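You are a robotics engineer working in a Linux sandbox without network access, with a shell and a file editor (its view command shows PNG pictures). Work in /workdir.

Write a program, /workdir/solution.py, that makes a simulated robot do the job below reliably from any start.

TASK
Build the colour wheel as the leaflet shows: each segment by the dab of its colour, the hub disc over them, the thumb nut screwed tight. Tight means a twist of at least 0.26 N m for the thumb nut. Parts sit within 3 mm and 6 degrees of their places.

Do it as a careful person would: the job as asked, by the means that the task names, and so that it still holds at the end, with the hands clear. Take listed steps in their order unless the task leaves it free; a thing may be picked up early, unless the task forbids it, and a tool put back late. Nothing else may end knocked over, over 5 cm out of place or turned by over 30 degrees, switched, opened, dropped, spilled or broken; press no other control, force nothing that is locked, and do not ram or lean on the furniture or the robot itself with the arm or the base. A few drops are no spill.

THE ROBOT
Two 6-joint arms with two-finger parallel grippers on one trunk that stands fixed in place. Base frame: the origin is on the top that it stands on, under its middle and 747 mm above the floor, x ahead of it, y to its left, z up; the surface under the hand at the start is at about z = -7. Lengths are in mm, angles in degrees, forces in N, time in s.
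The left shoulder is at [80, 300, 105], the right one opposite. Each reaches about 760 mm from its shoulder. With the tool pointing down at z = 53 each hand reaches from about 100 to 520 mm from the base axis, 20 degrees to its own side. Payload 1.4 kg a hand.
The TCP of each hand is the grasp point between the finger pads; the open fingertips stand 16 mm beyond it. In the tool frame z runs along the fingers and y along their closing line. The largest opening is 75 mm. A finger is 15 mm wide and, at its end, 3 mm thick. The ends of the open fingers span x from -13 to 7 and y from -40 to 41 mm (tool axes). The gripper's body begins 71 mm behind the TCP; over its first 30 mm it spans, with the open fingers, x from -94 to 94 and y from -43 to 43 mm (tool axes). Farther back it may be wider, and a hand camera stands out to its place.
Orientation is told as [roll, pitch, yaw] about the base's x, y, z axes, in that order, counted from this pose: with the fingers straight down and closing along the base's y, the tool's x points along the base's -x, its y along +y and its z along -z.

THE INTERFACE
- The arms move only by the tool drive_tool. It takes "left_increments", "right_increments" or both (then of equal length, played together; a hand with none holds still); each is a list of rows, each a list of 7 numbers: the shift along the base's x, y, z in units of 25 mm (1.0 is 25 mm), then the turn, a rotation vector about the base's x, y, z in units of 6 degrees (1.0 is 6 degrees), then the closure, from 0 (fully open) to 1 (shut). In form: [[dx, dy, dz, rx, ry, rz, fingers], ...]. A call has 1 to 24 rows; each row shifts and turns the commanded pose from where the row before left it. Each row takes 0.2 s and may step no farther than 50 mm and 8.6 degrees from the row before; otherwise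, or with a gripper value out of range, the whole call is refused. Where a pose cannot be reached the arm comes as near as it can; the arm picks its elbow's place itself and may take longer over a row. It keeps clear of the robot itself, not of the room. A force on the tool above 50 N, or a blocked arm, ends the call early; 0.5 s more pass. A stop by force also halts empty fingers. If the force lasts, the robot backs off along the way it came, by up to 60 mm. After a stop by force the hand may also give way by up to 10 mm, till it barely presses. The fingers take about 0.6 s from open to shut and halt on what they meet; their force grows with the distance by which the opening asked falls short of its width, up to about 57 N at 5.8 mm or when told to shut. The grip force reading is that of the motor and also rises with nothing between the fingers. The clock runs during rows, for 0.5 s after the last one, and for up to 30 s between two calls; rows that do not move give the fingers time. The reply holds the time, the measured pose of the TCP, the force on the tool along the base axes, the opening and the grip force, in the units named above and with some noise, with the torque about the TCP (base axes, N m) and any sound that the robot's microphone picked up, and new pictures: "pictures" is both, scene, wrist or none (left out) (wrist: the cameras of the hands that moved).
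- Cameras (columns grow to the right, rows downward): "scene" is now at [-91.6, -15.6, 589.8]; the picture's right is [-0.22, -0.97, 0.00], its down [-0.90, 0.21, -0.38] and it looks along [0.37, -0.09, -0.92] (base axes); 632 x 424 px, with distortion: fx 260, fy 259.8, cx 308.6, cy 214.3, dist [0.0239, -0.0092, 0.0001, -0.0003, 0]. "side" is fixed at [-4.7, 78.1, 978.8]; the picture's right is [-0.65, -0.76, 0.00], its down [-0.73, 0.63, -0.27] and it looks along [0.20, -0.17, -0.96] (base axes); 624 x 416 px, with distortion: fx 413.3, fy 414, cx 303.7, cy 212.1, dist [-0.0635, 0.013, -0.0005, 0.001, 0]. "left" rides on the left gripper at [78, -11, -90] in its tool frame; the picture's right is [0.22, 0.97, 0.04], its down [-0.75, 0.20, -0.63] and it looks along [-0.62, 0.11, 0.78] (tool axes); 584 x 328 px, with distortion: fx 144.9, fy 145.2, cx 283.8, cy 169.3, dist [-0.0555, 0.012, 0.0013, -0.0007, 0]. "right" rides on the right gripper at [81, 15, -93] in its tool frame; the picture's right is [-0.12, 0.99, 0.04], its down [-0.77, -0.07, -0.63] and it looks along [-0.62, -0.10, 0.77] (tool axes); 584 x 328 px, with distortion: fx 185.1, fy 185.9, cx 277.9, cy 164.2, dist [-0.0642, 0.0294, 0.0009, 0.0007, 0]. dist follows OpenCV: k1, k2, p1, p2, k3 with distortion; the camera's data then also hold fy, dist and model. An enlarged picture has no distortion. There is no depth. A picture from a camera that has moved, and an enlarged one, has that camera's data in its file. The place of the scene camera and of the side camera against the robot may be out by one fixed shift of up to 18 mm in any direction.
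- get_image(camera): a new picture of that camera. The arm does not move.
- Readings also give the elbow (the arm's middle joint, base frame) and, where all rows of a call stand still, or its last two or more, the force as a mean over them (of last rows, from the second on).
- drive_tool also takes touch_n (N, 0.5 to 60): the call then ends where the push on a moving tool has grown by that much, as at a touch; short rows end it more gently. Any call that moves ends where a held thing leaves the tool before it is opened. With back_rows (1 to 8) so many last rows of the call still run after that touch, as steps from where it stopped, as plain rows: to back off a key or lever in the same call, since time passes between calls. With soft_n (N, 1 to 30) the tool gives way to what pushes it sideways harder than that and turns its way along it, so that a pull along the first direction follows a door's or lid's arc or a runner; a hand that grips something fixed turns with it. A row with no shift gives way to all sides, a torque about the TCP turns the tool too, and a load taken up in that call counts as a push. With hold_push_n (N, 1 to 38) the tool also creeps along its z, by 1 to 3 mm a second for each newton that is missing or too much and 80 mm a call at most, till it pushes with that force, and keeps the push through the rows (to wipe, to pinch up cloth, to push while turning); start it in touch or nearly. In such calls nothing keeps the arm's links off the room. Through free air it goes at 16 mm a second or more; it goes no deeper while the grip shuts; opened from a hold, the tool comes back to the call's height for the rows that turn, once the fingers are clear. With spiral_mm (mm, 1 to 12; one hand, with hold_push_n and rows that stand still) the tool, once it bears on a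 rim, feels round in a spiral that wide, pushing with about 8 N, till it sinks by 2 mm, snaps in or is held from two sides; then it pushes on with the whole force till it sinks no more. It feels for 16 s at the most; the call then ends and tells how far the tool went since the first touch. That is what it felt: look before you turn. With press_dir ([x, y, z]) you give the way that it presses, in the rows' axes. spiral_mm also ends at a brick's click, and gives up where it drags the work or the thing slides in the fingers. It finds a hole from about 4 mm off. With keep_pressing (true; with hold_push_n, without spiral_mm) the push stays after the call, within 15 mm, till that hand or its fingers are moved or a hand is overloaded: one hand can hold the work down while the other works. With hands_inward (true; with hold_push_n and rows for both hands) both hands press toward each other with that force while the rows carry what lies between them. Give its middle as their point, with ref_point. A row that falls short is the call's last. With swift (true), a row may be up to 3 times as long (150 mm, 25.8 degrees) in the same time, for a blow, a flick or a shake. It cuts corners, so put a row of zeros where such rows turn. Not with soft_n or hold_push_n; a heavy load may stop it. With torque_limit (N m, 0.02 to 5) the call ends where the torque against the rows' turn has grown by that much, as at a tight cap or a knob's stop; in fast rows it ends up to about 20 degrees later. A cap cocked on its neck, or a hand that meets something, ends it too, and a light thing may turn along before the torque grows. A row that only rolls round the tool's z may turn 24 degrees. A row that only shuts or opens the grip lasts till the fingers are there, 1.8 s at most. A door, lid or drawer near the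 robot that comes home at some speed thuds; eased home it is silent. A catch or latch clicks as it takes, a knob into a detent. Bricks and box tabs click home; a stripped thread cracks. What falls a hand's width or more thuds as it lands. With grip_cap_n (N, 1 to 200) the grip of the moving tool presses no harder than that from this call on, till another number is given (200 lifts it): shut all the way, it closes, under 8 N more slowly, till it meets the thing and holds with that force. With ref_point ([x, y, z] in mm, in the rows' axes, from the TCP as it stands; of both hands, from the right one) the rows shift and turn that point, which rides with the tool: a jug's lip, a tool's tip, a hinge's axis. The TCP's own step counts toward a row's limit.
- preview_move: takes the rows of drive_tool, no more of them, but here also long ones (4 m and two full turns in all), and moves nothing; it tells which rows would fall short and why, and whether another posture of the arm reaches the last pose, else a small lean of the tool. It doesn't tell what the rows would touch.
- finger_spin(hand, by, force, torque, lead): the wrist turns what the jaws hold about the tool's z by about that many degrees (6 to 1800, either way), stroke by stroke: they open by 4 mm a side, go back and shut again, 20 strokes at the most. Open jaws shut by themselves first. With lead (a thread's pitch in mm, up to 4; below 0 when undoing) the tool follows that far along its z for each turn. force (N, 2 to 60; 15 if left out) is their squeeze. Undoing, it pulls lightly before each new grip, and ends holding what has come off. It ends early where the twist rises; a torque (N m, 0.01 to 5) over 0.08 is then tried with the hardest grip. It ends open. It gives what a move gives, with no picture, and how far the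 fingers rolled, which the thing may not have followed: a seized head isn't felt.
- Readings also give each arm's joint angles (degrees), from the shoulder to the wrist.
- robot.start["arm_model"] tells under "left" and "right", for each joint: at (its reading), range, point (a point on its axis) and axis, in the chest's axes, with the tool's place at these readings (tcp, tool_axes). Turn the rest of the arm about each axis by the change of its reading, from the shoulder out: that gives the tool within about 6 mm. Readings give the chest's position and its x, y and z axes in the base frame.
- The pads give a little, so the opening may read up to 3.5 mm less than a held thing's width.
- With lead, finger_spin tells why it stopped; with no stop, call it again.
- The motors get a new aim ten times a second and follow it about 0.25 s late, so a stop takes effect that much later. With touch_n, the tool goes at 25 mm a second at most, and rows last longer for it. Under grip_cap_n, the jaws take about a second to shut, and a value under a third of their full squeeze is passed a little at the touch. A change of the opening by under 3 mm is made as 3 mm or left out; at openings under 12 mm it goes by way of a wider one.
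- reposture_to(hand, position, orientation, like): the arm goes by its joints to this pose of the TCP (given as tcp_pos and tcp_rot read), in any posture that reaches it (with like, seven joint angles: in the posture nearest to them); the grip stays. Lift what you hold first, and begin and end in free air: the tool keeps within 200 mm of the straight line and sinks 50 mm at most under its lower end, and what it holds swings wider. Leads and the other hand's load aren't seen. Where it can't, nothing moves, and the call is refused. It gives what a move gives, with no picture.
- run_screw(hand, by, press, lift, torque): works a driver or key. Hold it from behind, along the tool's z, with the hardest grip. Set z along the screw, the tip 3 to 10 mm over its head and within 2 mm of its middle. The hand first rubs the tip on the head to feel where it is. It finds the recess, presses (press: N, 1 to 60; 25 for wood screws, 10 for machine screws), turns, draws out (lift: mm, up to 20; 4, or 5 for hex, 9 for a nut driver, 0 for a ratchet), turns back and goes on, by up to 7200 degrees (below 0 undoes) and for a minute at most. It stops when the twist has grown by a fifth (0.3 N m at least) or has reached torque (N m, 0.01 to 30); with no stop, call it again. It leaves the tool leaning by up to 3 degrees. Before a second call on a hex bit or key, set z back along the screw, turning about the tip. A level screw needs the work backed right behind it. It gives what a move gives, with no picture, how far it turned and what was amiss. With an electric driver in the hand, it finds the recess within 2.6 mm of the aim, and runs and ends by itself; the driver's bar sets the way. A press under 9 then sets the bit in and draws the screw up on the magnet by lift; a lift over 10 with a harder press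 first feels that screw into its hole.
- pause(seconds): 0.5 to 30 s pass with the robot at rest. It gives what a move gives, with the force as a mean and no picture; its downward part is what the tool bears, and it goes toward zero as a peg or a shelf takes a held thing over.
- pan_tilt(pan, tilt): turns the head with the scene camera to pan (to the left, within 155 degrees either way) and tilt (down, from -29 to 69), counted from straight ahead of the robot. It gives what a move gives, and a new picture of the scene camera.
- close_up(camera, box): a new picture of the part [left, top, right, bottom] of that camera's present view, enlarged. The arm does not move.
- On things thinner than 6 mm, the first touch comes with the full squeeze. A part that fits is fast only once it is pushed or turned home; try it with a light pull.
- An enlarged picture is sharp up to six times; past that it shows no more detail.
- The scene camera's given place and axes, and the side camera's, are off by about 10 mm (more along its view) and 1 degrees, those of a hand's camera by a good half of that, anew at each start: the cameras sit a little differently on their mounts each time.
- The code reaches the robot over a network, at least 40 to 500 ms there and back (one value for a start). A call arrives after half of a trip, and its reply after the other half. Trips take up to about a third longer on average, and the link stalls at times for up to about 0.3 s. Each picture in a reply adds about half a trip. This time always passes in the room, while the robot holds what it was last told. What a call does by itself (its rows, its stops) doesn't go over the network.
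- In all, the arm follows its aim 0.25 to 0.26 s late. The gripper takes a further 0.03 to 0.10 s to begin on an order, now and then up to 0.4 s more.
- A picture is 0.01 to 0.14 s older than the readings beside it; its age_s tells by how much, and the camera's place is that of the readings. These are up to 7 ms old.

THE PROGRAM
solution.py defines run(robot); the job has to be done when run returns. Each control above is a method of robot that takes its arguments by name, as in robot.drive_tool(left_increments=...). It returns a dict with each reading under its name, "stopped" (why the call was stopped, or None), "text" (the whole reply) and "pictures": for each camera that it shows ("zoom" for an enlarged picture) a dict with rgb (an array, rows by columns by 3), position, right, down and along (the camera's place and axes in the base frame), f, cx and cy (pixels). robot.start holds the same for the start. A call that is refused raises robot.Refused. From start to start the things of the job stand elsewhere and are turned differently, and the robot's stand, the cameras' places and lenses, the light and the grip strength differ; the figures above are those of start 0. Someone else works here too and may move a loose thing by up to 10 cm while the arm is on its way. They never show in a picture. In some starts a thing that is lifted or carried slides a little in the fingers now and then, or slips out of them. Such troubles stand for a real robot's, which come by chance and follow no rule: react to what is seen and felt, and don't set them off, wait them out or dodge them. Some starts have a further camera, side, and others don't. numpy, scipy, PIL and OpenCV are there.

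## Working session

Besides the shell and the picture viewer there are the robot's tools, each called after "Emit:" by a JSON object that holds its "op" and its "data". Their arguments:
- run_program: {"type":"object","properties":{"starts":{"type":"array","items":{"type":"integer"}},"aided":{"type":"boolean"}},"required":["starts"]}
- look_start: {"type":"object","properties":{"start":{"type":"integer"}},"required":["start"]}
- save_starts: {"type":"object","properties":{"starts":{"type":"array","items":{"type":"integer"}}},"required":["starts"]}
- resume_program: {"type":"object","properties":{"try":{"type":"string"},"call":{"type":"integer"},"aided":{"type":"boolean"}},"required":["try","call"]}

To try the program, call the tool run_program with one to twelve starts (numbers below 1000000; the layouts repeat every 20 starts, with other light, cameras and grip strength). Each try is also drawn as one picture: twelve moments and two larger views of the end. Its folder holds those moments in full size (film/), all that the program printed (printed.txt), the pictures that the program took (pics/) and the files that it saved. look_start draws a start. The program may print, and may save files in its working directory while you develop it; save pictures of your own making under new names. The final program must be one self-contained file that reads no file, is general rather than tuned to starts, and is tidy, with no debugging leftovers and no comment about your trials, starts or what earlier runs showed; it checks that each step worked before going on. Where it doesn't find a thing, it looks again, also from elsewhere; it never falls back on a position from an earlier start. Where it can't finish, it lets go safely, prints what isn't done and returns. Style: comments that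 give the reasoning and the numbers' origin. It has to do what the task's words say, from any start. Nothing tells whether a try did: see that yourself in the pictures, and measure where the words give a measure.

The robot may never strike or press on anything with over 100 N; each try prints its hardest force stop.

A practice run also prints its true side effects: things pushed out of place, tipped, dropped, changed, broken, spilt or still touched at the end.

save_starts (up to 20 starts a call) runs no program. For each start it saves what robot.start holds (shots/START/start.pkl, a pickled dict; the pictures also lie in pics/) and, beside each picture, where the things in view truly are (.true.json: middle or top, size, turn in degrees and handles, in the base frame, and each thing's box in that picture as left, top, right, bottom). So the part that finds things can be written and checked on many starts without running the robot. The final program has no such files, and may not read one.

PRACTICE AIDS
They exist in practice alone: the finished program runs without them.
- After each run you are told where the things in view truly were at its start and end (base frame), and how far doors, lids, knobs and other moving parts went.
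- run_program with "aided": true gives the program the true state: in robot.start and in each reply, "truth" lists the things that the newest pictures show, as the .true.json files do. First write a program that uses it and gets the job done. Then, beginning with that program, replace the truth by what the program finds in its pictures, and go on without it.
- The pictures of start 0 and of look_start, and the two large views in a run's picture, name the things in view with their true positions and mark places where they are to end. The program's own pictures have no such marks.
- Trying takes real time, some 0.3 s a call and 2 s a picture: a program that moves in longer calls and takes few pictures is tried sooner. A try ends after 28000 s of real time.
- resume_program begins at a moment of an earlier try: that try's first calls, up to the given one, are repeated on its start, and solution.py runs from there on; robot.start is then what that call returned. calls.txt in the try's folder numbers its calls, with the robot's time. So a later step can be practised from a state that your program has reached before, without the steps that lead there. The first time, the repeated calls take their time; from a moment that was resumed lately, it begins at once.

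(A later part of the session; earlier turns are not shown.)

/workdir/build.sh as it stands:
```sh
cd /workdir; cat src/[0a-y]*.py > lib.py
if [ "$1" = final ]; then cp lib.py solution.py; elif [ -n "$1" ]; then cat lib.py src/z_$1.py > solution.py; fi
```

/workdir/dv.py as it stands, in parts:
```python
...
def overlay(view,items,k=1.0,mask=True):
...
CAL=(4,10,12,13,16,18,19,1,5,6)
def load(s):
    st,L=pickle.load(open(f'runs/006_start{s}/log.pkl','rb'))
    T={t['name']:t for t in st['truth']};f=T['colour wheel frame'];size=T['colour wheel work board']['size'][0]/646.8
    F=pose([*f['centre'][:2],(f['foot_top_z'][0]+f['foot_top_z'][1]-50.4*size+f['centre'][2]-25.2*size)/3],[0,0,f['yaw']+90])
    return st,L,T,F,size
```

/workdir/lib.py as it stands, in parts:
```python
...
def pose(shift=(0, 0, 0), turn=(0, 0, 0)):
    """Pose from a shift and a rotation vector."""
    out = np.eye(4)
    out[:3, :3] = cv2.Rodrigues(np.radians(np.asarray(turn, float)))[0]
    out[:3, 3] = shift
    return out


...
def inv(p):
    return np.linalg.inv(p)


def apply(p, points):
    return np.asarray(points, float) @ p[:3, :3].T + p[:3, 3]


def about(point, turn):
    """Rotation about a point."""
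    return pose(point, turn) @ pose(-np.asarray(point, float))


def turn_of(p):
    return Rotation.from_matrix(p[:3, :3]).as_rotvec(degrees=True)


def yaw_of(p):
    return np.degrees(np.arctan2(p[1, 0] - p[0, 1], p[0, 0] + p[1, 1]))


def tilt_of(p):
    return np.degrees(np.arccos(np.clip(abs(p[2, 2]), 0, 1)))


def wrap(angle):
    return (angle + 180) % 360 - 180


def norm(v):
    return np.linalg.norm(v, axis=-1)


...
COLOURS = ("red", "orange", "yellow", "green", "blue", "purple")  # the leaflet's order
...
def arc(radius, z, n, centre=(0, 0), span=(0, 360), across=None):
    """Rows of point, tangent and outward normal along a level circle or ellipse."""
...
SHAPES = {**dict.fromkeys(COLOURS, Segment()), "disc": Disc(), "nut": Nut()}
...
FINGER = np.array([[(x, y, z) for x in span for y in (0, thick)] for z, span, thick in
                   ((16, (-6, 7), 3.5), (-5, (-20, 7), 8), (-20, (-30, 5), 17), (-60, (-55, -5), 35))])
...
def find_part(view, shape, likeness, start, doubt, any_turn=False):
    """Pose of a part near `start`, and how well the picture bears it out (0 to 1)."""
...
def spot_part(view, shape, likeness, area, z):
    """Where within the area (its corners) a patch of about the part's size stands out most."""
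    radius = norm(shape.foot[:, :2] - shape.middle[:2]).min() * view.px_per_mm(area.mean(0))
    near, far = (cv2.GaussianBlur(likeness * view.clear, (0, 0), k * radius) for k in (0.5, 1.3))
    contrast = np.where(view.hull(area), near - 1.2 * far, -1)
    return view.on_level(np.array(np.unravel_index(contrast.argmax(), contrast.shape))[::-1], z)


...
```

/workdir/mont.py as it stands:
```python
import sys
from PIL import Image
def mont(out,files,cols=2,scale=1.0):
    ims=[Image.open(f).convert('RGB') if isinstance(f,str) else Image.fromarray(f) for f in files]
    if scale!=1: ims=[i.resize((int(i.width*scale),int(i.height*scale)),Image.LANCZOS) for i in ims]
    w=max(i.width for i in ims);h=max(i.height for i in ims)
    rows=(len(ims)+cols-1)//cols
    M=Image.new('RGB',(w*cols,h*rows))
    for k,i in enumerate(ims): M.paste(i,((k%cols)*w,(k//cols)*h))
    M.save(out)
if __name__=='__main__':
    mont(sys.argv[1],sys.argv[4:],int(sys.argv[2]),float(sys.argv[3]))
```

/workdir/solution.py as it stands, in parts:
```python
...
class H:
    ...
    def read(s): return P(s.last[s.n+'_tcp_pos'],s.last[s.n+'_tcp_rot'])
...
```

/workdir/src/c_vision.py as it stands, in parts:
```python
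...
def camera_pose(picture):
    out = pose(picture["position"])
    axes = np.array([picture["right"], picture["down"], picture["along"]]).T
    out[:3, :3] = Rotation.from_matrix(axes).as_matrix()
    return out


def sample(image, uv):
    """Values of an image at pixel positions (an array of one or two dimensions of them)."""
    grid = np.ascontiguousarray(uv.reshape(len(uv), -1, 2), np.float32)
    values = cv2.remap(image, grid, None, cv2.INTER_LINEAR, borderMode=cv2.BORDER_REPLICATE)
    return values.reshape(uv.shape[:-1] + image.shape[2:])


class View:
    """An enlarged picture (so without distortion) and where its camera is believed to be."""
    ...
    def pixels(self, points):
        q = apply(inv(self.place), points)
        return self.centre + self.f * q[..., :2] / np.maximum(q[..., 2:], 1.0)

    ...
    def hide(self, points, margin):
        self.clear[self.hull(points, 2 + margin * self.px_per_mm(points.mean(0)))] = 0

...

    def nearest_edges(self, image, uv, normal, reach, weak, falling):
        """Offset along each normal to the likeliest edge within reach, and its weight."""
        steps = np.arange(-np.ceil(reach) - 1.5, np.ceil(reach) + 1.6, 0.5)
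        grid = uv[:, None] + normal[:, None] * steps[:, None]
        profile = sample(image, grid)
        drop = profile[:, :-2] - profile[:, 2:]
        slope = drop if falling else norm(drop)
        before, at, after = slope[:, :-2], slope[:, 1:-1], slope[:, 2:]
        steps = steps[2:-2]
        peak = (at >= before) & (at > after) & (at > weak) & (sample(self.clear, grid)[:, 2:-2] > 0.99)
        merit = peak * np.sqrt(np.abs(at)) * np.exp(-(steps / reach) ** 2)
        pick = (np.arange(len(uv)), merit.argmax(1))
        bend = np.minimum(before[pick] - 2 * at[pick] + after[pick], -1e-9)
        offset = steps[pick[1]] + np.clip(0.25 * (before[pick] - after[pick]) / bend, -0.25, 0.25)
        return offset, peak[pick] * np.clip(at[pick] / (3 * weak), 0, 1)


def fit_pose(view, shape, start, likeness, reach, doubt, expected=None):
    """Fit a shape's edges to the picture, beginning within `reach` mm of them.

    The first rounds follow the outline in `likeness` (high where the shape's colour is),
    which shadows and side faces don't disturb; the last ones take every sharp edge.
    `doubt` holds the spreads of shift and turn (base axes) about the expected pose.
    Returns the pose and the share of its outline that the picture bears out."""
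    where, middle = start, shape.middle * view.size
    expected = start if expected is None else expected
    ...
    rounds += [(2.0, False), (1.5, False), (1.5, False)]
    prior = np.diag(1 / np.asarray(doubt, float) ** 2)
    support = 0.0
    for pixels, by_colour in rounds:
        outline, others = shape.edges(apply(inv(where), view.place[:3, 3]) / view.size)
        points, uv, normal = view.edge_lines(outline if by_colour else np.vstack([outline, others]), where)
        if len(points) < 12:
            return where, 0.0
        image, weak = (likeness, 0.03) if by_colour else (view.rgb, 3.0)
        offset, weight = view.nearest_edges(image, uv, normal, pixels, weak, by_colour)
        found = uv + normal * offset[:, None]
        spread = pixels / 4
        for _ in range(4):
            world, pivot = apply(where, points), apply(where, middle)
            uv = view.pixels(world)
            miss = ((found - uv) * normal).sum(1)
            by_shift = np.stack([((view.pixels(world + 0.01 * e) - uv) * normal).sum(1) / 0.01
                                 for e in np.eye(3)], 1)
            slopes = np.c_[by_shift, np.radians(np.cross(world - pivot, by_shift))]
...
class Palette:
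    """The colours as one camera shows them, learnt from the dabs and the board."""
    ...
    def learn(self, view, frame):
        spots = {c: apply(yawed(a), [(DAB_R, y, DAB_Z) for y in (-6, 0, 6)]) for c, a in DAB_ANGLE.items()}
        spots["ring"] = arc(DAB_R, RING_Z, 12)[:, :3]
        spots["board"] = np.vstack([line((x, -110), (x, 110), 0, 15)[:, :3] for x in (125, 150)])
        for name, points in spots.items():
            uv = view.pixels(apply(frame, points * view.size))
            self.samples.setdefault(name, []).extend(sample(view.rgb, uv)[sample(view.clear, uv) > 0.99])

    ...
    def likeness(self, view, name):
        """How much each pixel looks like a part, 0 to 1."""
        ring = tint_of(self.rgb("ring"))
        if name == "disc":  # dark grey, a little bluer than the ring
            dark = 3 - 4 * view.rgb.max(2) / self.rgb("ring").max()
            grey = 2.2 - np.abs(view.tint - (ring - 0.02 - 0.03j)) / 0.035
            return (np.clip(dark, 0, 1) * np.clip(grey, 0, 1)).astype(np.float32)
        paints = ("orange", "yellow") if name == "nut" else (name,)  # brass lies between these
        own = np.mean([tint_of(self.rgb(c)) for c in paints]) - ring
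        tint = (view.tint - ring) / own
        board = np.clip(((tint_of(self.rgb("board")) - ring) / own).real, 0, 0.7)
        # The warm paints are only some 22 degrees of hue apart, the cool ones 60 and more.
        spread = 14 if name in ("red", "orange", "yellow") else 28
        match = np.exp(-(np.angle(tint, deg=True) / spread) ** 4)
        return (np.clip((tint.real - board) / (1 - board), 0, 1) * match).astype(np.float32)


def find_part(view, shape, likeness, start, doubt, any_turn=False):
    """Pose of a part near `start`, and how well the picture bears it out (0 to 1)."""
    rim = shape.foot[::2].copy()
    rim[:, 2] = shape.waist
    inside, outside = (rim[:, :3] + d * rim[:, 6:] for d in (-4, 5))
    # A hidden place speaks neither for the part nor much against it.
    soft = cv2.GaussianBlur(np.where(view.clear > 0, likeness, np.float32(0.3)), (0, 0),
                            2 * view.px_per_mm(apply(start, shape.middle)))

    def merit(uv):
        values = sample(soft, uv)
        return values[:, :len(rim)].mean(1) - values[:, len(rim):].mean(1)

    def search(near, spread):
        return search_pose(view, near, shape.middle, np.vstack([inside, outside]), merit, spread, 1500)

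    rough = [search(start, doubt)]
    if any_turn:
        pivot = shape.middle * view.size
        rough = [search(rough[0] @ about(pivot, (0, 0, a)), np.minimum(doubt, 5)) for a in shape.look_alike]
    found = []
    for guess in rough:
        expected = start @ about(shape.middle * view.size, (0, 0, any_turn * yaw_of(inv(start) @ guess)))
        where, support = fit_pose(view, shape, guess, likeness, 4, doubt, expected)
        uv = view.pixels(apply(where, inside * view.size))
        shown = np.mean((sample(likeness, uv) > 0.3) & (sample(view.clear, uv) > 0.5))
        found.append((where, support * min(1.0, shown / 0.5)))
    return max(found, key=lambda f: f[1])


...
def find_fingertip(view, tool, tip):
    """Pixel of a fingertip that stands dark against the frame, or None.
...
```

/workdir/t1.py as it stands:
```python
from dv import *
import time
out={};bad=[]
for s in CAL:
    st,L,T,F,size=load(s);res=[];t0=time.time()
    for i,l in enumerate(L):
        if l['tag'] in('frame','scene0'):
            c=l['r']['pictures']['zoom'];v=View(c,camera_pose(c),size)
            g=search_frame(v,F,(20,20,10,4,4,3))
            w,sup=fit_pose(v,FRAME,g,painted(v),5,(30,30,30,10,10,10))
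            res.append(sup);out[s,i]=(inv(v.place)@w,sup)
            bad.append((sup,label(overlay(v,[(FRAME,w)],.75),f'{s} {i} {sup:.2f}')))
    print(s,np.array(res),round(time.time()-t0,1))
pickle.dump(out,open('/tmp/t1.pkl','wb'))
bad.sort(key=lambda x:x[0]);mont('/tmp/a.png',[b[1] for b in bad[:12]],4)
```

View /tmp/a.png

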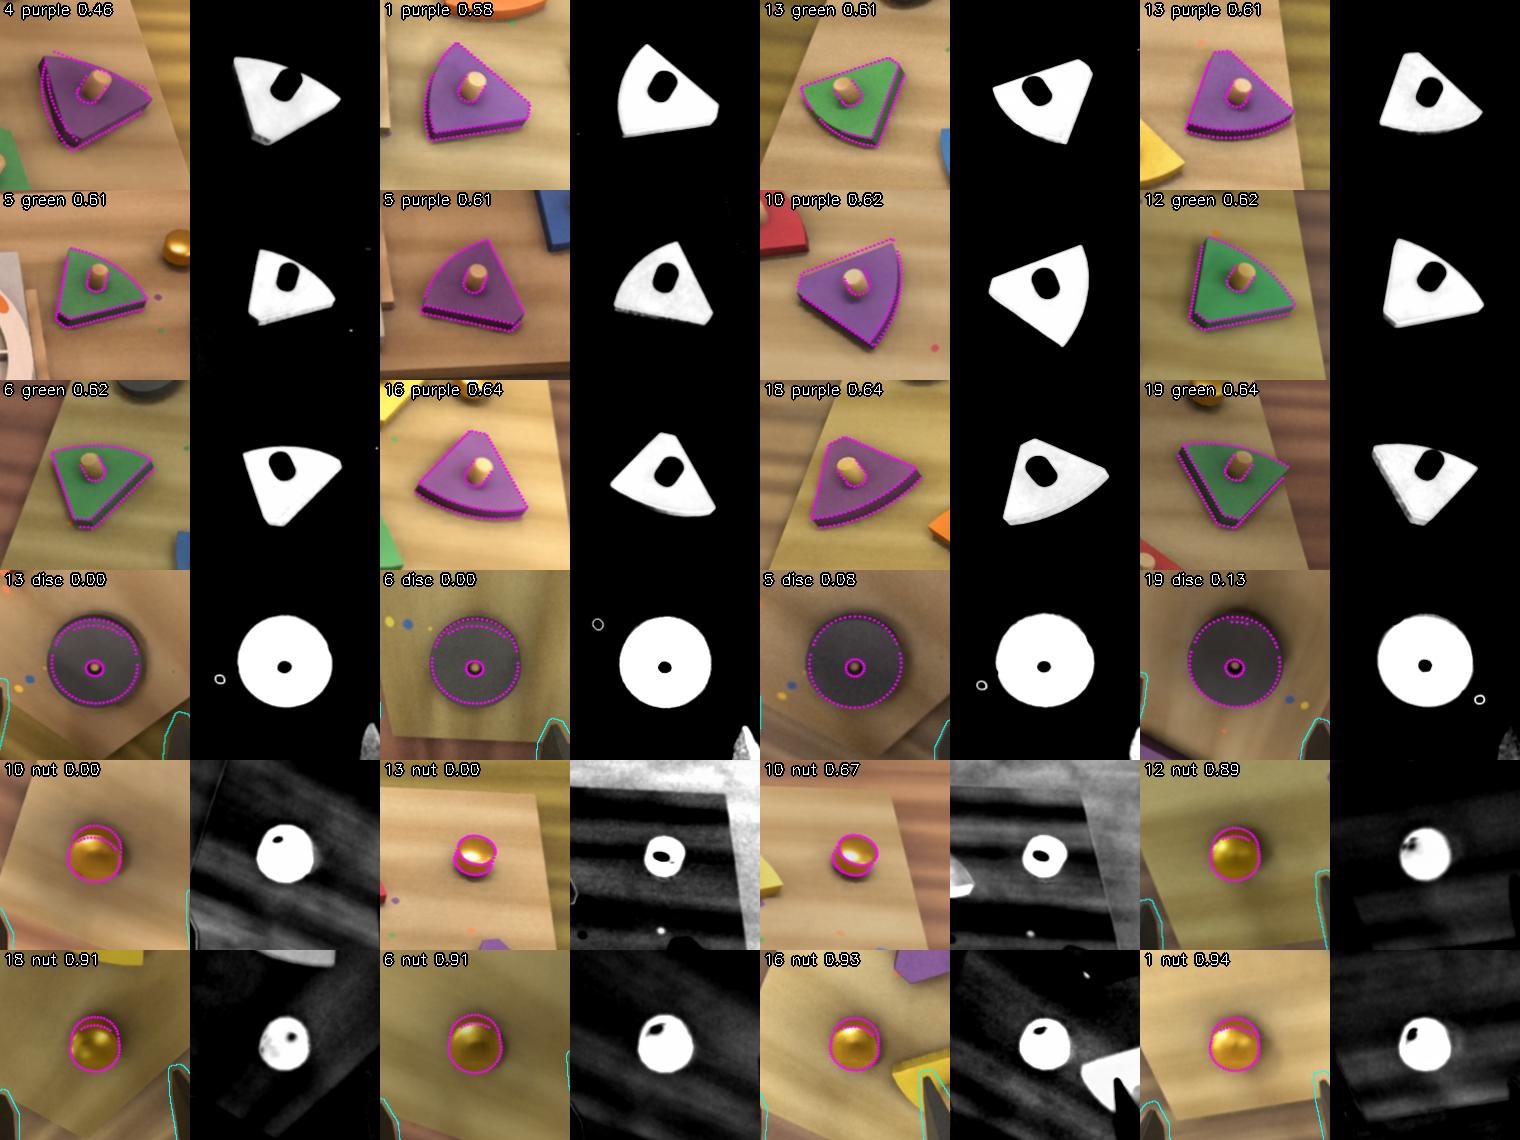

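```bash
cd /workdir && python3 - <<'EOF'
p='src/c_vision.py';s=open(p).read()
a=s.index('    def nearest_edges');b=s.index('def fit_pose')
s=s[:a]+'''    def nearest_edges(self, uv, normal, reach, likeness=None):
        """Offset along each normal to the likeliest edge within reach, and its weight.

        With `likeness`, only an edge across which that falls counts."""
        steps = np.arange(-np.ceil(reach) - 1.5, np.ceil(reach) + 1.6, 0.5)
        grid = uv[:, None] + normal[:, None] * steps[:, None]
        profile = sample(self.rgb, grid)
        slope = norm(profile[:, :-2] - profile[:, 2:])
        before, at, after = slope[:, :-2], slope[:, 1:-1], slope[:, 2:]
        steps, grid = steps[2:-2], grid[:, 2:-2]
        # Grain alone gives slopes of up to 3 grey levels a pixel.
        peak = (at >= before) & (at > after) & (at > 3) & (sample(self.clear, grid) > 0.99)
        weight = peak * np.clip(at / 9, 0, 1)
        if likeness is not None:
            fall = sample(likeness, grid - 4 * normal[:, None]) - sample(likeness, grid + 3 * normal[:, None])
            weight *= np.clip(2 * fall - 0.3, 0, 1)
        pick = (np.arange(len(uv)), (weight * np.sqrt(at) * np.exp(-(steps / reach) ** 2)).argmax(1))
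        bend = np.minimum(before[pick] - 2 * at[pick] + after[pick], -1e-9)
        return steps[pick[1]] + np.clip(0.25 * (before[pick] - after[pick]) / bend, -0.25, 0.25), weight[pick]


'''+s[b:]
s=s.replace('''        image, weak = (likeness, 0.03) if by_colour else (view.rgb, 3.0)
        offset, weight = view.nearest_edges(image, uv, normal, pixels, weak, by_colour)
''','''        offset, weight = view.nearest_edges(uv, normal, pixels, likeness if by_colour else None)
''')
s=s.replace('''        tint = (view.tint - ring) / own
''','''        if name == "nut":
            own *= max(1.0, 0.22 / abs(own))  # bright light washes out the paint, but not the brass
        tint = (view.tint - ring) / own
''')
open(p,'w').write(s)
EOF
sh build.sh; python3 t6.py; cp /tmp/t1.pkl /tmp/t1_old.pkl; cp /tmp/a.png /tmp/b.png; python3 t1.py; python3 t3.py | grep rms
```

```text
4 1.00(0.4,-1) 0.96(0) 0.78(2.0,2) 1.00(0) 0.96(2.1,-1) 0.99(1) 1.00(1.1,0) 0.96(2) 1.00(1.4,0) 1.00(1) 0.66(1.7,-0) 0.95(-0) 0.45(1.9,0) 0.45(-0) 0.96(1.2,-0) 0.80(-0) 1.9
10 1.00(2.8,-0) 1.00(-2) 1.00(2.4,-0) 0.80(-2) 0.82(1.1,-0) 0.96(3) 0.97(0.2,-0) 1.00(3) 0.99(1.4,-0) 1.00(2) 0.92(2.2,-1) 0.92(-1) 0.63(6.1,0) 0.70(0) 0.98(1.9,-0) 0.00(-0) 1.9
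12 1.00(2.4,-1) 0.97(-1) 1.00(2.0,-1) 1.00(-1) 1.00(0.8,-0) 1.00(-1) 1.00(1.3,-0) 1.00(-2) 1.00(0.8,-0) 0.96(-1) 1.00(2.0,0) 1.00(-0) 0.47(1.7,0) 0.43(-0) 1.00(1.4,0) 0.94(0) 1.9
13 1.00(1.1,0) 1.00(2) 0.93(1.9,0) 1.00(0) 1.00(1.3,-0) 0.89(2) 0.95(2.1,0) 0.97(-0) 0.92(1.3,1) 1.00(0) 0.78(1.7,0) 1.00(2) 0.45(1.2,0) 0.00(-0) 0.98(1.1,0) 0.85(0) 1.9
16 0.99(1.8,0) 1.00(0) 0.99(2.5,0) 1.00(-0) 0.92(1.9,1) 0.99(-2) 1.00(1.8,0) 1.00(-2) 1.00(1.6,1) 1.00(0) 0.84(2.7,1) 0.95(-2) 0.63(4.8,0) 0.92(-0) 1.00(1.3,0) 0.94(-0) 2.0
18 1.00(0.4,-0) 1.00(-3) 0.99(1.6,-0) 0.96(6) 1.00(1.2,0) 0.96(-3) 1.00(0.9,-0) 1.00(-2) 0.97(1.7,-0) 0.99(6) 1.00(2.2,1) 0.99(7) 0.42(1.5,0) 0.95(-0) 1.00(0.7,-0) 0.96(-0) 1.9
19 1.00(2.1,0) 1.00(-3) 0.95(2.4,1) 1.00(3) 0.99(1.2,1) 1.00(3) 0.88(2.1,0) 1.00(-3) 0.97(2.1,0) 1.00(-3) 0.95(1.7,1) 0.99(4) 0.38(0.9,0) 0.43(0) 0.96(1.2,0) 0.89(0) 2.0
1 0.97(1.3,0) 1.00(3) 1.00(2.8,-0) 0.96(2) 1.00(2.2,1) 0.95(3) 1.00(1.0,0) 0.99(3) 1.00(0.6,0) 0.91(2) 0.93(1.0,1) 0.93(2) 0.47(1.3,0) 0.18(-0) 0.98(1.3,0) 0.98(0) 1.9
5 1.00(2.0,0) 0.97(3) 0.96(1.8,1) 1.00(3) 0.93(2.6,1) 0.82(4) 0.93(1.8,-0) 0.99(-2) 1.00(2.3,0) 1.00(-2) 0.80(1.8,0) 1.00(-2) 0.38(2.7,0) 0.03(-0) 1.00(1.4,0) 1.00(0) 1.9
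6 0.99(1.7,-0) 1.00(-5) 1.00(0.8,-0) 1.00(0) 0.99(1.4,0) 0.99(-1) 1.00(2.3,-0) 1.00(-5) 0.93(1.7,-0) 0.92(-5) 0.59(2.0,-0) 1.00(-1) 0.48(2.4,0) 0.02(0) 0.98(1.4,-0) 0.98(-0) 1.9
4 [1.   1.   1.   0.96 1.   0.89 1.   0.98 1.   0.84 1.   1.   1.   0.99 0.93] 1.1
10 [1.   1.   1.   0.98 0.95 0.95 0.99 0.99 1.   0.96 0.97 1.   1.   1.   1.  ] 1.0
12 [1.   1.   1.   1.   1.   0.97 1.   1.   0.93 0.9  1.   1.   1.   0.98 0.98] 1.0
13 [1.   1.   1.   1.   0.89 0.91 1.   0.97 0.94 0.89 1.   0.94 1.   0.99 0.88] 1.0
16 [1.   1.   0.93 0.94 0.91 0.94 0.96 1.   1.   0.9  1.   0.89 0.95 1.   1.  ] 1.0
18 [1.   1.   0.96 0.98 0.95 0.91 0.93 0.95 0.89 0.83 0.97 0.95 1.   0.88 0.89] 1.0
19 [1.   1.   1.   0.97 0.89 0.93 1.   1.   0.97 0.99 0.94 1.   0.96 1.   0.95] 1.0
1 [1.   1.   1.   1.   1.   0.96 1.   1.   1.   0.97 0.94 1.   0.99 1.   0.93] 1.0
5 [1.   1.   1.   1.   0.99 0.91 0.79 0.96 1.   0.93 0.93 1.   0.93 1.   1.  ] 1.0
6 [1.   1.   1.   0.98 0.88 1.   1.   1.   1.   0.97 0.93 0.88 1.   1.   0.97] 1.0
rms [0.51 0.48 0.44 0.08 0.09 0.14]
rms [0.5  0.46 0.42 0.08 0.08 0.14]
```

View /tmp/b.png

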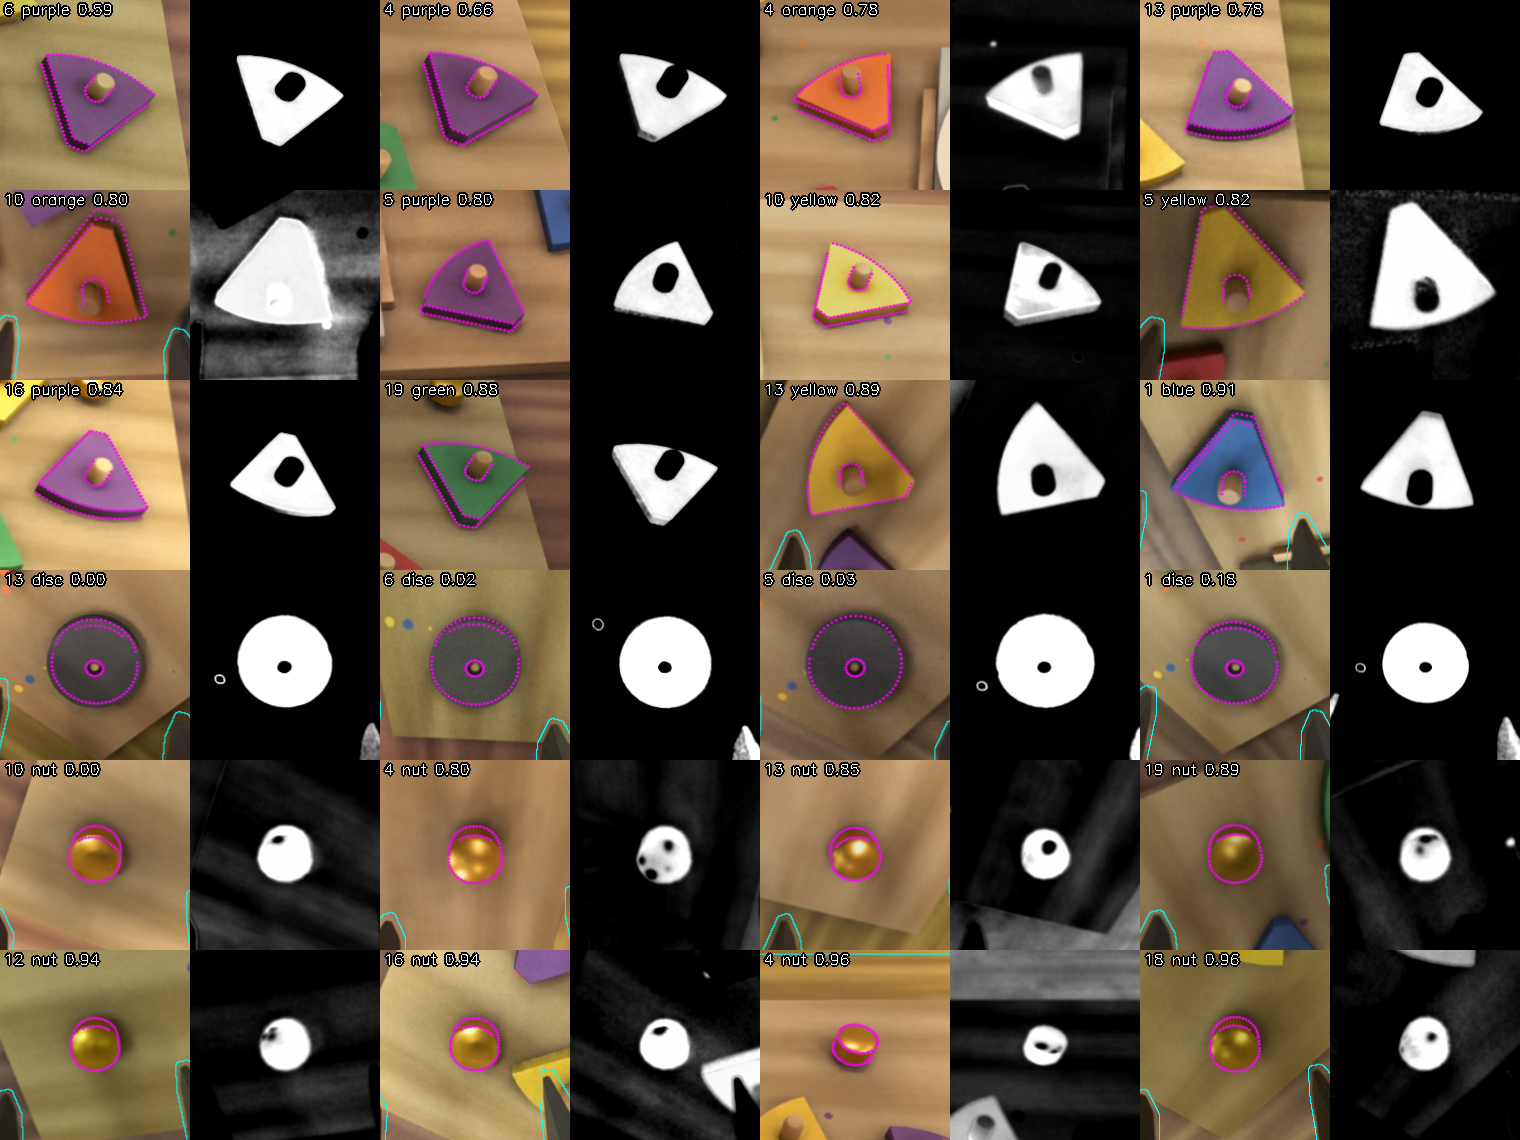

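```bash
cd /workdir && cat > src/d_arm.py <<'EOF'
# ---------------------------------------------------------------- the arms

JOINTS = [0, 1, 3, 4, 5, 6]  # the third of the seven readings never moves
DOWN = np.diag([-1.0, 1, -1, 1])  # the tool with roll, pitch and yaw at zero
WIDEST = 75.0
FINGERTIP = np.array([4.6, 1.9, 15.5])  # what find_fingertip picks, from the pad's middle

# Spreads of what the readings don't tell about an arm, in the order of Arm.errors: joint
# offsets, shift and turn of the camera on its bracket, shift and turn of the arm's foot
# against what the scene camera sees, and the sag of shoulder and elbow.
ERROR_SPREAD = np.r_[0.5, 0.6, 1.3, 2, 2, 2.5, [6] * 3, [0.4] * 3, [15] * 3, 1, 1, 2, 1, 1]


class Trouble(Exception):
    """A step didn't work."""


def zoom(robot, camera, place, points):
    """An enlarged picture that takes in the points, with the camera believed at `place`."""
    lens = robot.start["pictures"][camera]
    full = np.array(lens["rgb"].shape[1::-1])
    q = apply(inv(place), points)
    uv = [lens["cx"], lens["cy"]] + lens["f"] * q[:, :2] / np.maximum(q[:, 2:], 10.0)
    low = np.clip(uv.min(0), 0, full - 40)
    high = np.clip(uv.max(0), low + 40, full)
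    return robot.close_up(camera=camera, box=[int(v) for v in (*low, *high)])["pictures"]["zoom"]


class Arm:
    """One arm. All poses that go in or come out are true ones, as far as it is calibrated."""

    def __init__(self, robot, side):
        self.robot, self.side, self.reply = robot, side, robot.start
        model, chest = robot.start["arm_model"][side], np.array(robot.start["chest position"])
        self.at, axes, ranges = (np.array(model[key])[JOINTS] for key in ("at", "axis", "range"))
        points = np.array(model["point"])[JOINTS] + chest
        self.foot, self.yaw_signs = points[0], np.sign(axes[[0, 5], 2])
        self.twists = np.zeros((6, 4, 4))
        for twist, axis, point in zip(self.twists, axes / norm(axes)[:, None], points):
            twist[:3] = np.c_[np.cross(np.eye(3), axis), np.cross(point, axis)]
        self.home = pose(np.array(model["tcp"]) + chest, turn_of(np.array(model["tool_axes"]).T))
        # Stay off the joints' stops, and keep the elbow bent.
        self.low, self.high = ranges[:, 0] + [8, 8, 24, 8, 8, 8], ranges[:, 1] - [8, 8, 8, 3.5, 8, 8]
        self.bracket = inv(self.read_pose()) @ camera_pose(robot.start["pictures"][side])
        self.errors = np.zeros(len(ERROR_SPREAD))
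        self.frame_sights, self.tip_sights, self.palette = [], [], Palette()
        self.joints = self.aim = self.at
        self.closure = 0.0

    def reading(self, name):
        return np.array(self.reply[f"{self.side}_{name}"])

    def read_pose(self):
        turn = Rotation.from_euler("xyz", self.reading("tcp_rot"), degrees=True).as_rotvec(degrees=True)
        return pose(self.reading("tcp_pos"), turn) @ DOWN

    def chain(self, joints):
        """The tool's pose as the robot reckons it, for any array of joint angles."""
        turn = np.radians(joints - self.at)[..., None, None]
        links = np.eye(4) + np.sin(turn) * self.twists + (1 - np.cos(turn)) * (self.twists @ self.twists)
        out = self.home
        for i in reversed(range(6)):
            out = links[..., i, :, :] @ out
        return out

    def true_pose(self, joints):
        e = self.errors
        bent = joints + e[:6]
        # Each sag goes with its link's lever; the forearm is level at 104 degrees in all.
        bent[..., 1] += e[18] * (np.sin(np.radians(joints[..., 1])) - 0.5)
        bent[..., 2] += e[19] * (np.cos(np.radians(104 - joints[..., 1] - joints[..., 2])) - 1)
        return pose(e[12:15]) @ about(self.foot, e[15:18]) @ self.chain(bent)

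    @property
    def tool(self):
        return self.true_pose(self.joints)

    @property
    def mount(self):
        return pose(self.errors[6:9]) @ self.bracket @ pose(turn=self.errors[9:12])

    def solve(self, goals, seeds=None, model=None):
        """Joint angles for each goal, and by how many degrees or mm they miss it.

        Where a goal is out of reach, the tool leans rather than leave its place."""
        goals, model = np.asarray(goals), model or self.true_pose
        if seeds is None:
            out = goals[:, :2, 3] - self.foot[:2]
            bearing = np.degrees(np.arctan2(out[:, 1], out[:, 0]))
            yaw = np.array([yaw_of(goal @ DOWN) for goal in goals])
            seeds = np.tile([0.0, 25, 75, 75, 90, 0], (len(goals), 1))
            seeds[:, [0, 5]] = np.c_[bearing, wrap(yaw - bearing)] * self.yaw_signs
        q = np.clip(seeds, self.low, self.high)
        weight, nudges = np.array([20, 20, 20, 1]), np.vstack([np.zeros(6), 1e-3 * np.eye(6)])
        for _ in range(10):
            at = (model(q[:, None] + nudges)[..., :3, :] * weight).reshape(len(q), 7, 12)
            slopes = (at[:, 1:] - at[:, :1]) / 1e-3
            pull = slopes @ ((goals[:, :3] * weight).reshape(-1, 12) - at[:, 0])[..., None]
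            stiff = slopes @ slopes.transpose(0, 2, 1) + 1e-4 * np.eye(6)
            free = q + np.linalg.solve(stiff, pull)[..., 0]
            held = np.clip(free, self.low, self.high)
            pin = 1e4 * (held != free)[..., None]  # joints at a stop stay there; the others adapt
            step = np.linalg.solve(stiff + pin * np.eye(6), pull + pin * (held - q)[..., None])[..., 0]
            q = np.clip(q + np.clip(step, -25, 25), self.low, self.high)
        miss = (model(q) - goals)[:, :3] * [57.3, 57.3, 57.3, 1]
        return q, norm(miss.transpose(0, 2, 1)).max(1)

    def route(self, start, goal, pace):
        """Joint angles along a straight line, `pace` mm and 8 degrees apart at the most."""
        end = self.solve([goal])[0][0]
        a, b = self.true_pose(np.array([start, end]))[:, :3, 3]
        count = int(norm(b - a) / pace) + 1
        while True:
            share = np.linspace(0, 1, count + 1)[:, None]
            seeds = start + share * (end - start)
            steps = self.true_pose(seeds)
            steps[:, :3, 3] = a + share * (b - a)
            path = self.solve(steps, seeds)[0]
            poses = self.chain(path)
            widest = max(norm(turn_of(p @ inv(o))) for o, p in zip(poses, poses[1:]))
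            if widest < 8:
                return list(path[1:])
            count = int(count * widest / 7.8) + 1

    def move(self, *goals, opening=None, pace=30, rest=1, onward=False, **options):
        """Drive the tool through the goals.

        The rows are steps from where the tool has got to, so the lag that it has now (sag,
        friction) is allowed for. `onward` steps from the last goal instead: in touch with
        something, where the lag is the push and must not add up."""
        if opening is not None:
            self.closure = float(1 - opening / WIDEST)
        path = [self.aim if onward else self.joints]
        for goal in goals:
            path += self.route(path[-1], goal, pace)
        self.aim = path[-1]
        poses = self.chain(np.array(path + [path[-1]] * rest))
        rows = [[*((b - a)[:3, 3] / 25).tolist(), *(turn_of(b @ inv(a)) / 6).tolist(), self.closure]
                for a, b in zip(poses, poses[1:])]
        for first in range(0, len(rows), 24):
            self.take(self.robot.drive_tool(**{f"{self.side}_increments": rows[first:first + 24]}, **options))
            if self.reply["stopped"]:
                self.aim = self.joints
                break
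        return self.reply["stopped"]

    def take(self, reply):
        """The pose is read more finely than the joint angles, so these are worked out from it."""
        self.reply = reply
        self.joints = self.unbounded(self.read_pose(), self.reading("joint angles")[JOINTS])

    def unbounded(self, read, seed):
        weight = [200, 200, 200, 1]
        return least_squares(lambda q: ((self.chain(q) - read)[:3] * weight).ravel(), seed, method="lm").x

    def look(self, points, size):
        """A view of the points by the hand's camera, with the fingers masked out."""
        picture = zoom(self.robot, self.side, self.tool @ self.mount, points)
        self.joints = self.unbounded(camera_pose(picture) @ inv(self.bracket), self.joints)
        return self.view_of(picture, size)

    def view_of(self, picture, size):
        view = View(picture, self.tool @ self.mount, size)
        for side in (-1, 1):
            finger = apply(self.tool, (FINGER + [0, self.reading("opening") / 2, 0]) * [1, side, 1])
            for near, far in zip(finger, finger[1:]):
                view.hide(np.vstack([near, far]), 0.5)
        return view

    def note_frame(self, view, frame):
        seen = inv(view.place) @ frame
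        seen[:3, 3] /= view.size
        self.frame_sights.append((self.joints, seen))

    def note_fingertips(self, view):
        for side in (-1, 1):
            tip = (FINGERTIP + [0, WIDEST / 2, 0]) * [1, side, 1]
            pixel = find_fingertip(view, view.place @ inv(self.mount), tip)
            if pixel is not None:
                self.tip_sights.append(np.r_[tip, (pixel - view.centre) / view.f])

    def misfit(self, frame, size):
        """How far the sights differ from what the present errors predict, over their scatter."""
        parts = [self.errors / ERROR_SPREAD]
        if self.frame_sights:
            joints, seen = (np.array(column) for column in zip(*self.frame_sights))
            seen[:, :3, 3] *= size
            off = inv(frame) @ self.true_pose(joints) @ self.mount @ seen
            turns = Rotation.from_matrix(off[:, :3, :3]).as_rotvec(degrees=True)
            parts.append(3 * np.arcsinh(np.c_[off[:, :3, 3] / 0.4, turns / 0.12].ravel() / 3))
        if self.tip_sights:
            sights = np.array(self.tip_sights)
            q = apply(inv(self.mount), sights[:, :3])
            parts.append(np.arcsinh((q[:, :2] - sights[:, 3:] * q[:, 2:]).ravel() / 0.3))
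        return np.concatenate(parts)


def calibrate(arms, frame, size):
    """Fit the arms' errors to all sights so far. Returns the kit's size, which is fitted too."""
    def misfit(x):
        for arm, errors in zip(arms, x[1:].reshape(len(arms), -1)):
            arm.errors = errors.copy()
        return np.concatenate([[(x[0] - 0.985) / 0.03]] + [arm.misfit(frame, x[0]) for arm in arms])

    best = least_squares(misfit, np.concatenate([[size]] + [arm.errors for arm in arms]), x_scale="jac").x
    misfit(best)
    return best[0]


EOF
python3 - <<'EOF'
p='/workdir/src/c_vision.py';s=open(p).read()
s=s.replace('''        return (np.clip((tint.real - board) / (1 - board), 0, 1) * match).astype(np.float32)''','''        return (np.clip((tint.real - board) / (1 - board), 0, 2.5) * match).astype(np.float32)''')
s=s.replace('''"""How much each pixel looks like a part, 0 to 1."""''','''"""How much each pixel looks like a part: 0 for the board, about 1 for the part."""''')
s=s.replace('''    rough = [search(start, doubt)]
''','''    rough = [search(start, doubt)]
    # Shade and glare change how strong the colour is, so scale it to what this picture shows.
    own, ground = (np.median(sample(soft, view.pixels(apply(rough[0], p * view.size)))) for p in (inside, outside))
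    if own < ground + 0.2:
        return rough[0], 0.0
    likeness = np.clip((likeness - ground) / (own - ground), 0, 1)
''')
open(p,'w').write(s)
EOF
sh build.sh; cat > t7.py <<'EOF'
from dv import *
import time,sys,types
fix=pickle.load(open('/tmp/t1.pkl','rb'))
def rig(s,frompic=True,use=range(7),show=False):
    st,L,T,F,size=load(s);rb=types.SimpleNamespace(start=st);A={n:Arm(rb,n) for n in('left','right')};cnt={'left':0,'right':0}
    def view(l,size):
        a=A[l['hand']];a.take(l['last']);z=l['r']['pictures']['zoom']
        if frompic:a.joints=a.unbounded(camera_pose(z)@inv(a.bracket),a.joints)
        return a,a.view_of(z,size)
    for i,l in enumerate(L):
        if l['tag']=='frame':
            cnt[l['hand']]+=1
            if cnt[l['hand']]-1 not in use:continue
            a,v=view(l,size);a.note_frame(v,v.place@fix[s,i][0]);a.note_fingertips(v)
    t=time.time();sz=calibrate(list(A.values()),F,.985)
    for l in L:
        if l['tag']=='frame':a,v=view(l,sz);a.palette.learn(v,F)
    if show:print(s,round(size,3),round(sz,4),*[np.sqrt((a.misfit(F,sz)[20:20+6*len(use)].reshape(-1,6)**2).mean(0))*[.4,.4,.4,.12,.12,.12] for a in A.values()],round(time.time()-t,1))
    return L,T,F,sz,A,view
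if __name__=='__main__':
    for fp in(True,False):
        for s in CAL:rig(s,fp,show=True)
EOF
python3 t7.py
```

```text
4 1.019 1.0192 [0.53 0.47 0.12 0.03 0.06 0.13] [0.62 0.67 0.11 0.09 0.08 0.14] 0.3
10 0.974 0.9739 [0.32 0.31 0.16 0.06 0.05 0.12] [0.3  0.28 0.17 0.09 0.05 0.14] 0.3
12 0.971 0.9689 [0.65 0.5  0.14 0.05 0.06 0.12] [0.54 0.51 0.2  0.09 0.08 0.15] 0.3
13 0.974 0.9732 [0.31 0.72 0.17 0.09 0.07 0.14] [0.65 0.4  0.15 0.05 0.07 0.14] 0.3
16 0.962 0.9659 [0.54 0.4  0.1  0.07 0.04 0.13] [0.33 0.5  0.16 0.06 0.06 0.14] 0.3
18 0.98 0.9794 [0.43 0.37 0.2  0.1  0.1  0.14] [0.54 0.37 0.24 0.06 0.03 0.1 ] 0.3
19 0.966 0.9614 [0.7  0.33 0.13 0.04 0.03 0.14] [0.35 0.64 0.17 0.06 0.09 0.14] 0.4
1 1.002 1.0034 [0.65 0.46 0.24 0.03 0.08 0.15] [0.5  0.83 0.26 0.09 0.04 0.11] 0.3
5 0.946 0.9503 [0.54 0.25 0.15 0.04 0.05 0.13] [0.6  0.36 0.21 0.07 0.06 0.13] 0.3
6 0.96 0.9577 [0.39 0.43 0.15 0.05 0.06 0.12] [0.36 0.53 0.18 0.1  0.05 0.15] 0.3
4 1.019 1.0205 [0.53 0.51 0.14 0.05 0.06 0.13] [0.59 0.72 0.15 0.1  0.07 0.16] 0.3
10 0.974 0.9726 [0.37 0.38 0.21 0.09 0.07 0.12] [0.35 0.26 0.24 0.09 0.06 0.16] 0.3
12 0.971 0.9694 [0.61 0.64 0.22 0.07 0.07 0.14] [0.6  0.52 0.37 0.12 0.09 0.13] 0.3
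13 0.974 0.9734 [0.37 0.68 0.13 0.13 0.09 0.16] [0.6  0.35 0.1  0.07 0.08 0.16] 0.3
16 0.962 0.9657 [0.64 0.44 0.16 0.06 0.06 0.1 ] [0.29 0.56 0.38 0.08 0.08 0.13] 0.3
18 0.98 0.9782 [0.43 0.32 0.23 0.14 0.12 0.15] [0.45 0.2  0.3  0.07 0.05 0.11] 0.3
19 0.966 0.9613 [0.77 0.46 0.36 0.09 0.05 0.13] [0.27 0.62 0.17 0.06 0.08 0.13] 0.4
1 1.002 1.0009 [0.7  0.53 0.3  0.03 0.09 0.16] [0.57 0.86 0.35 0.1  0.08 0.12] 0.3
5 0.946 0.9501 [0.55 0.2  0.18 0.06 0.05 0.13] [0.6  0.52 0.25 0.08 0.06 0.14] 0.3
6 0.96 0.9578 [0.43 0.3  0.18 0.06 0.08 0.11] [0.42 0.56 0.16 0.09 0.07 0.13] 0.2
```

```bash
cd /workdir && cat > t8.py <<'EOF'
from t7 import *
import lib
NM={**{c+' segment':c for c in COLOURS},'hub disc':'disc','thumb nut':'nut'}
E={'seg':[],'disc':[],'nut':[]};ims=[];V={'disc':[],'nut':[]}
for s in CAL:
    L,T,F,size,A,view=rig(s)
    for l in L:
        if l['tag'] in NM and 'zoom' in l['r']['pictures']:
            k=l['tag'];n=NM[k];sh=SHAPES[n];c=np.array(T[k]['centre']);a,v=view(l,size)
            lk=a.palette.likeness(v,n);p=spot_part(v,sh,lk,c+arc(100,0,12)[:,:3],F[2,3]+(sh.rest_z+sh.middle[2])*size)
            w,sup=find_part(v,sh,lk,pose(p-sh.middle*size),(8,8,10,1,1,120),True)
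            e=apply(w,[46.6*size*(n in COLOURS),0,0])-[*c[:2],F[2,3]+sh.rest_z*size];ey=wrap(yaw_of(w)-T[k]['yaw']-90)*(n in COLOURS)
            if norm(e)<20:E['seg' if n in COLOURS else n].append(np.r_[e,ey,tilt_of(w),sup,v.place[2,3]-w[2,3]])
            if n not in COLOURS:
                u=v.pixels(apply(w,sh.middle))*3;ims.append((n,cv2.getRectSubPix(overlay(v,[(sh,w)],3),(340,340),(float(u[0]),float(u[1])))))
for k in E:print(k,np.mean(E[k],0),np.std(E[k],0),np.min(E[k],0)[5])
ims.sort(key=lambda x:x[0]);mont('/tmp/a.png',[i[1] for i in ims],5)
EOF
python3 t8.py
```

```text
seg [ -0.19  -0.68  -0.13   0.05   0.57   0.98 166.84] [2.37 2.4  2.05 0.49 0.27 0.04 6.83] 0.8243243243243243
disc [  0.54   0.78   1.23   0.     0.63   0.45 161.12] [2.83 1.29 0.9  0.   0.36 0.12 7.4 ] 0.18333333333333332
nut [  0.93  -2.29  -3.52   0.     0.44   0.96 171.89] [2.24 1.88 2.6  0.   0.19 0.06 6.97] 0.7777777777777778
```

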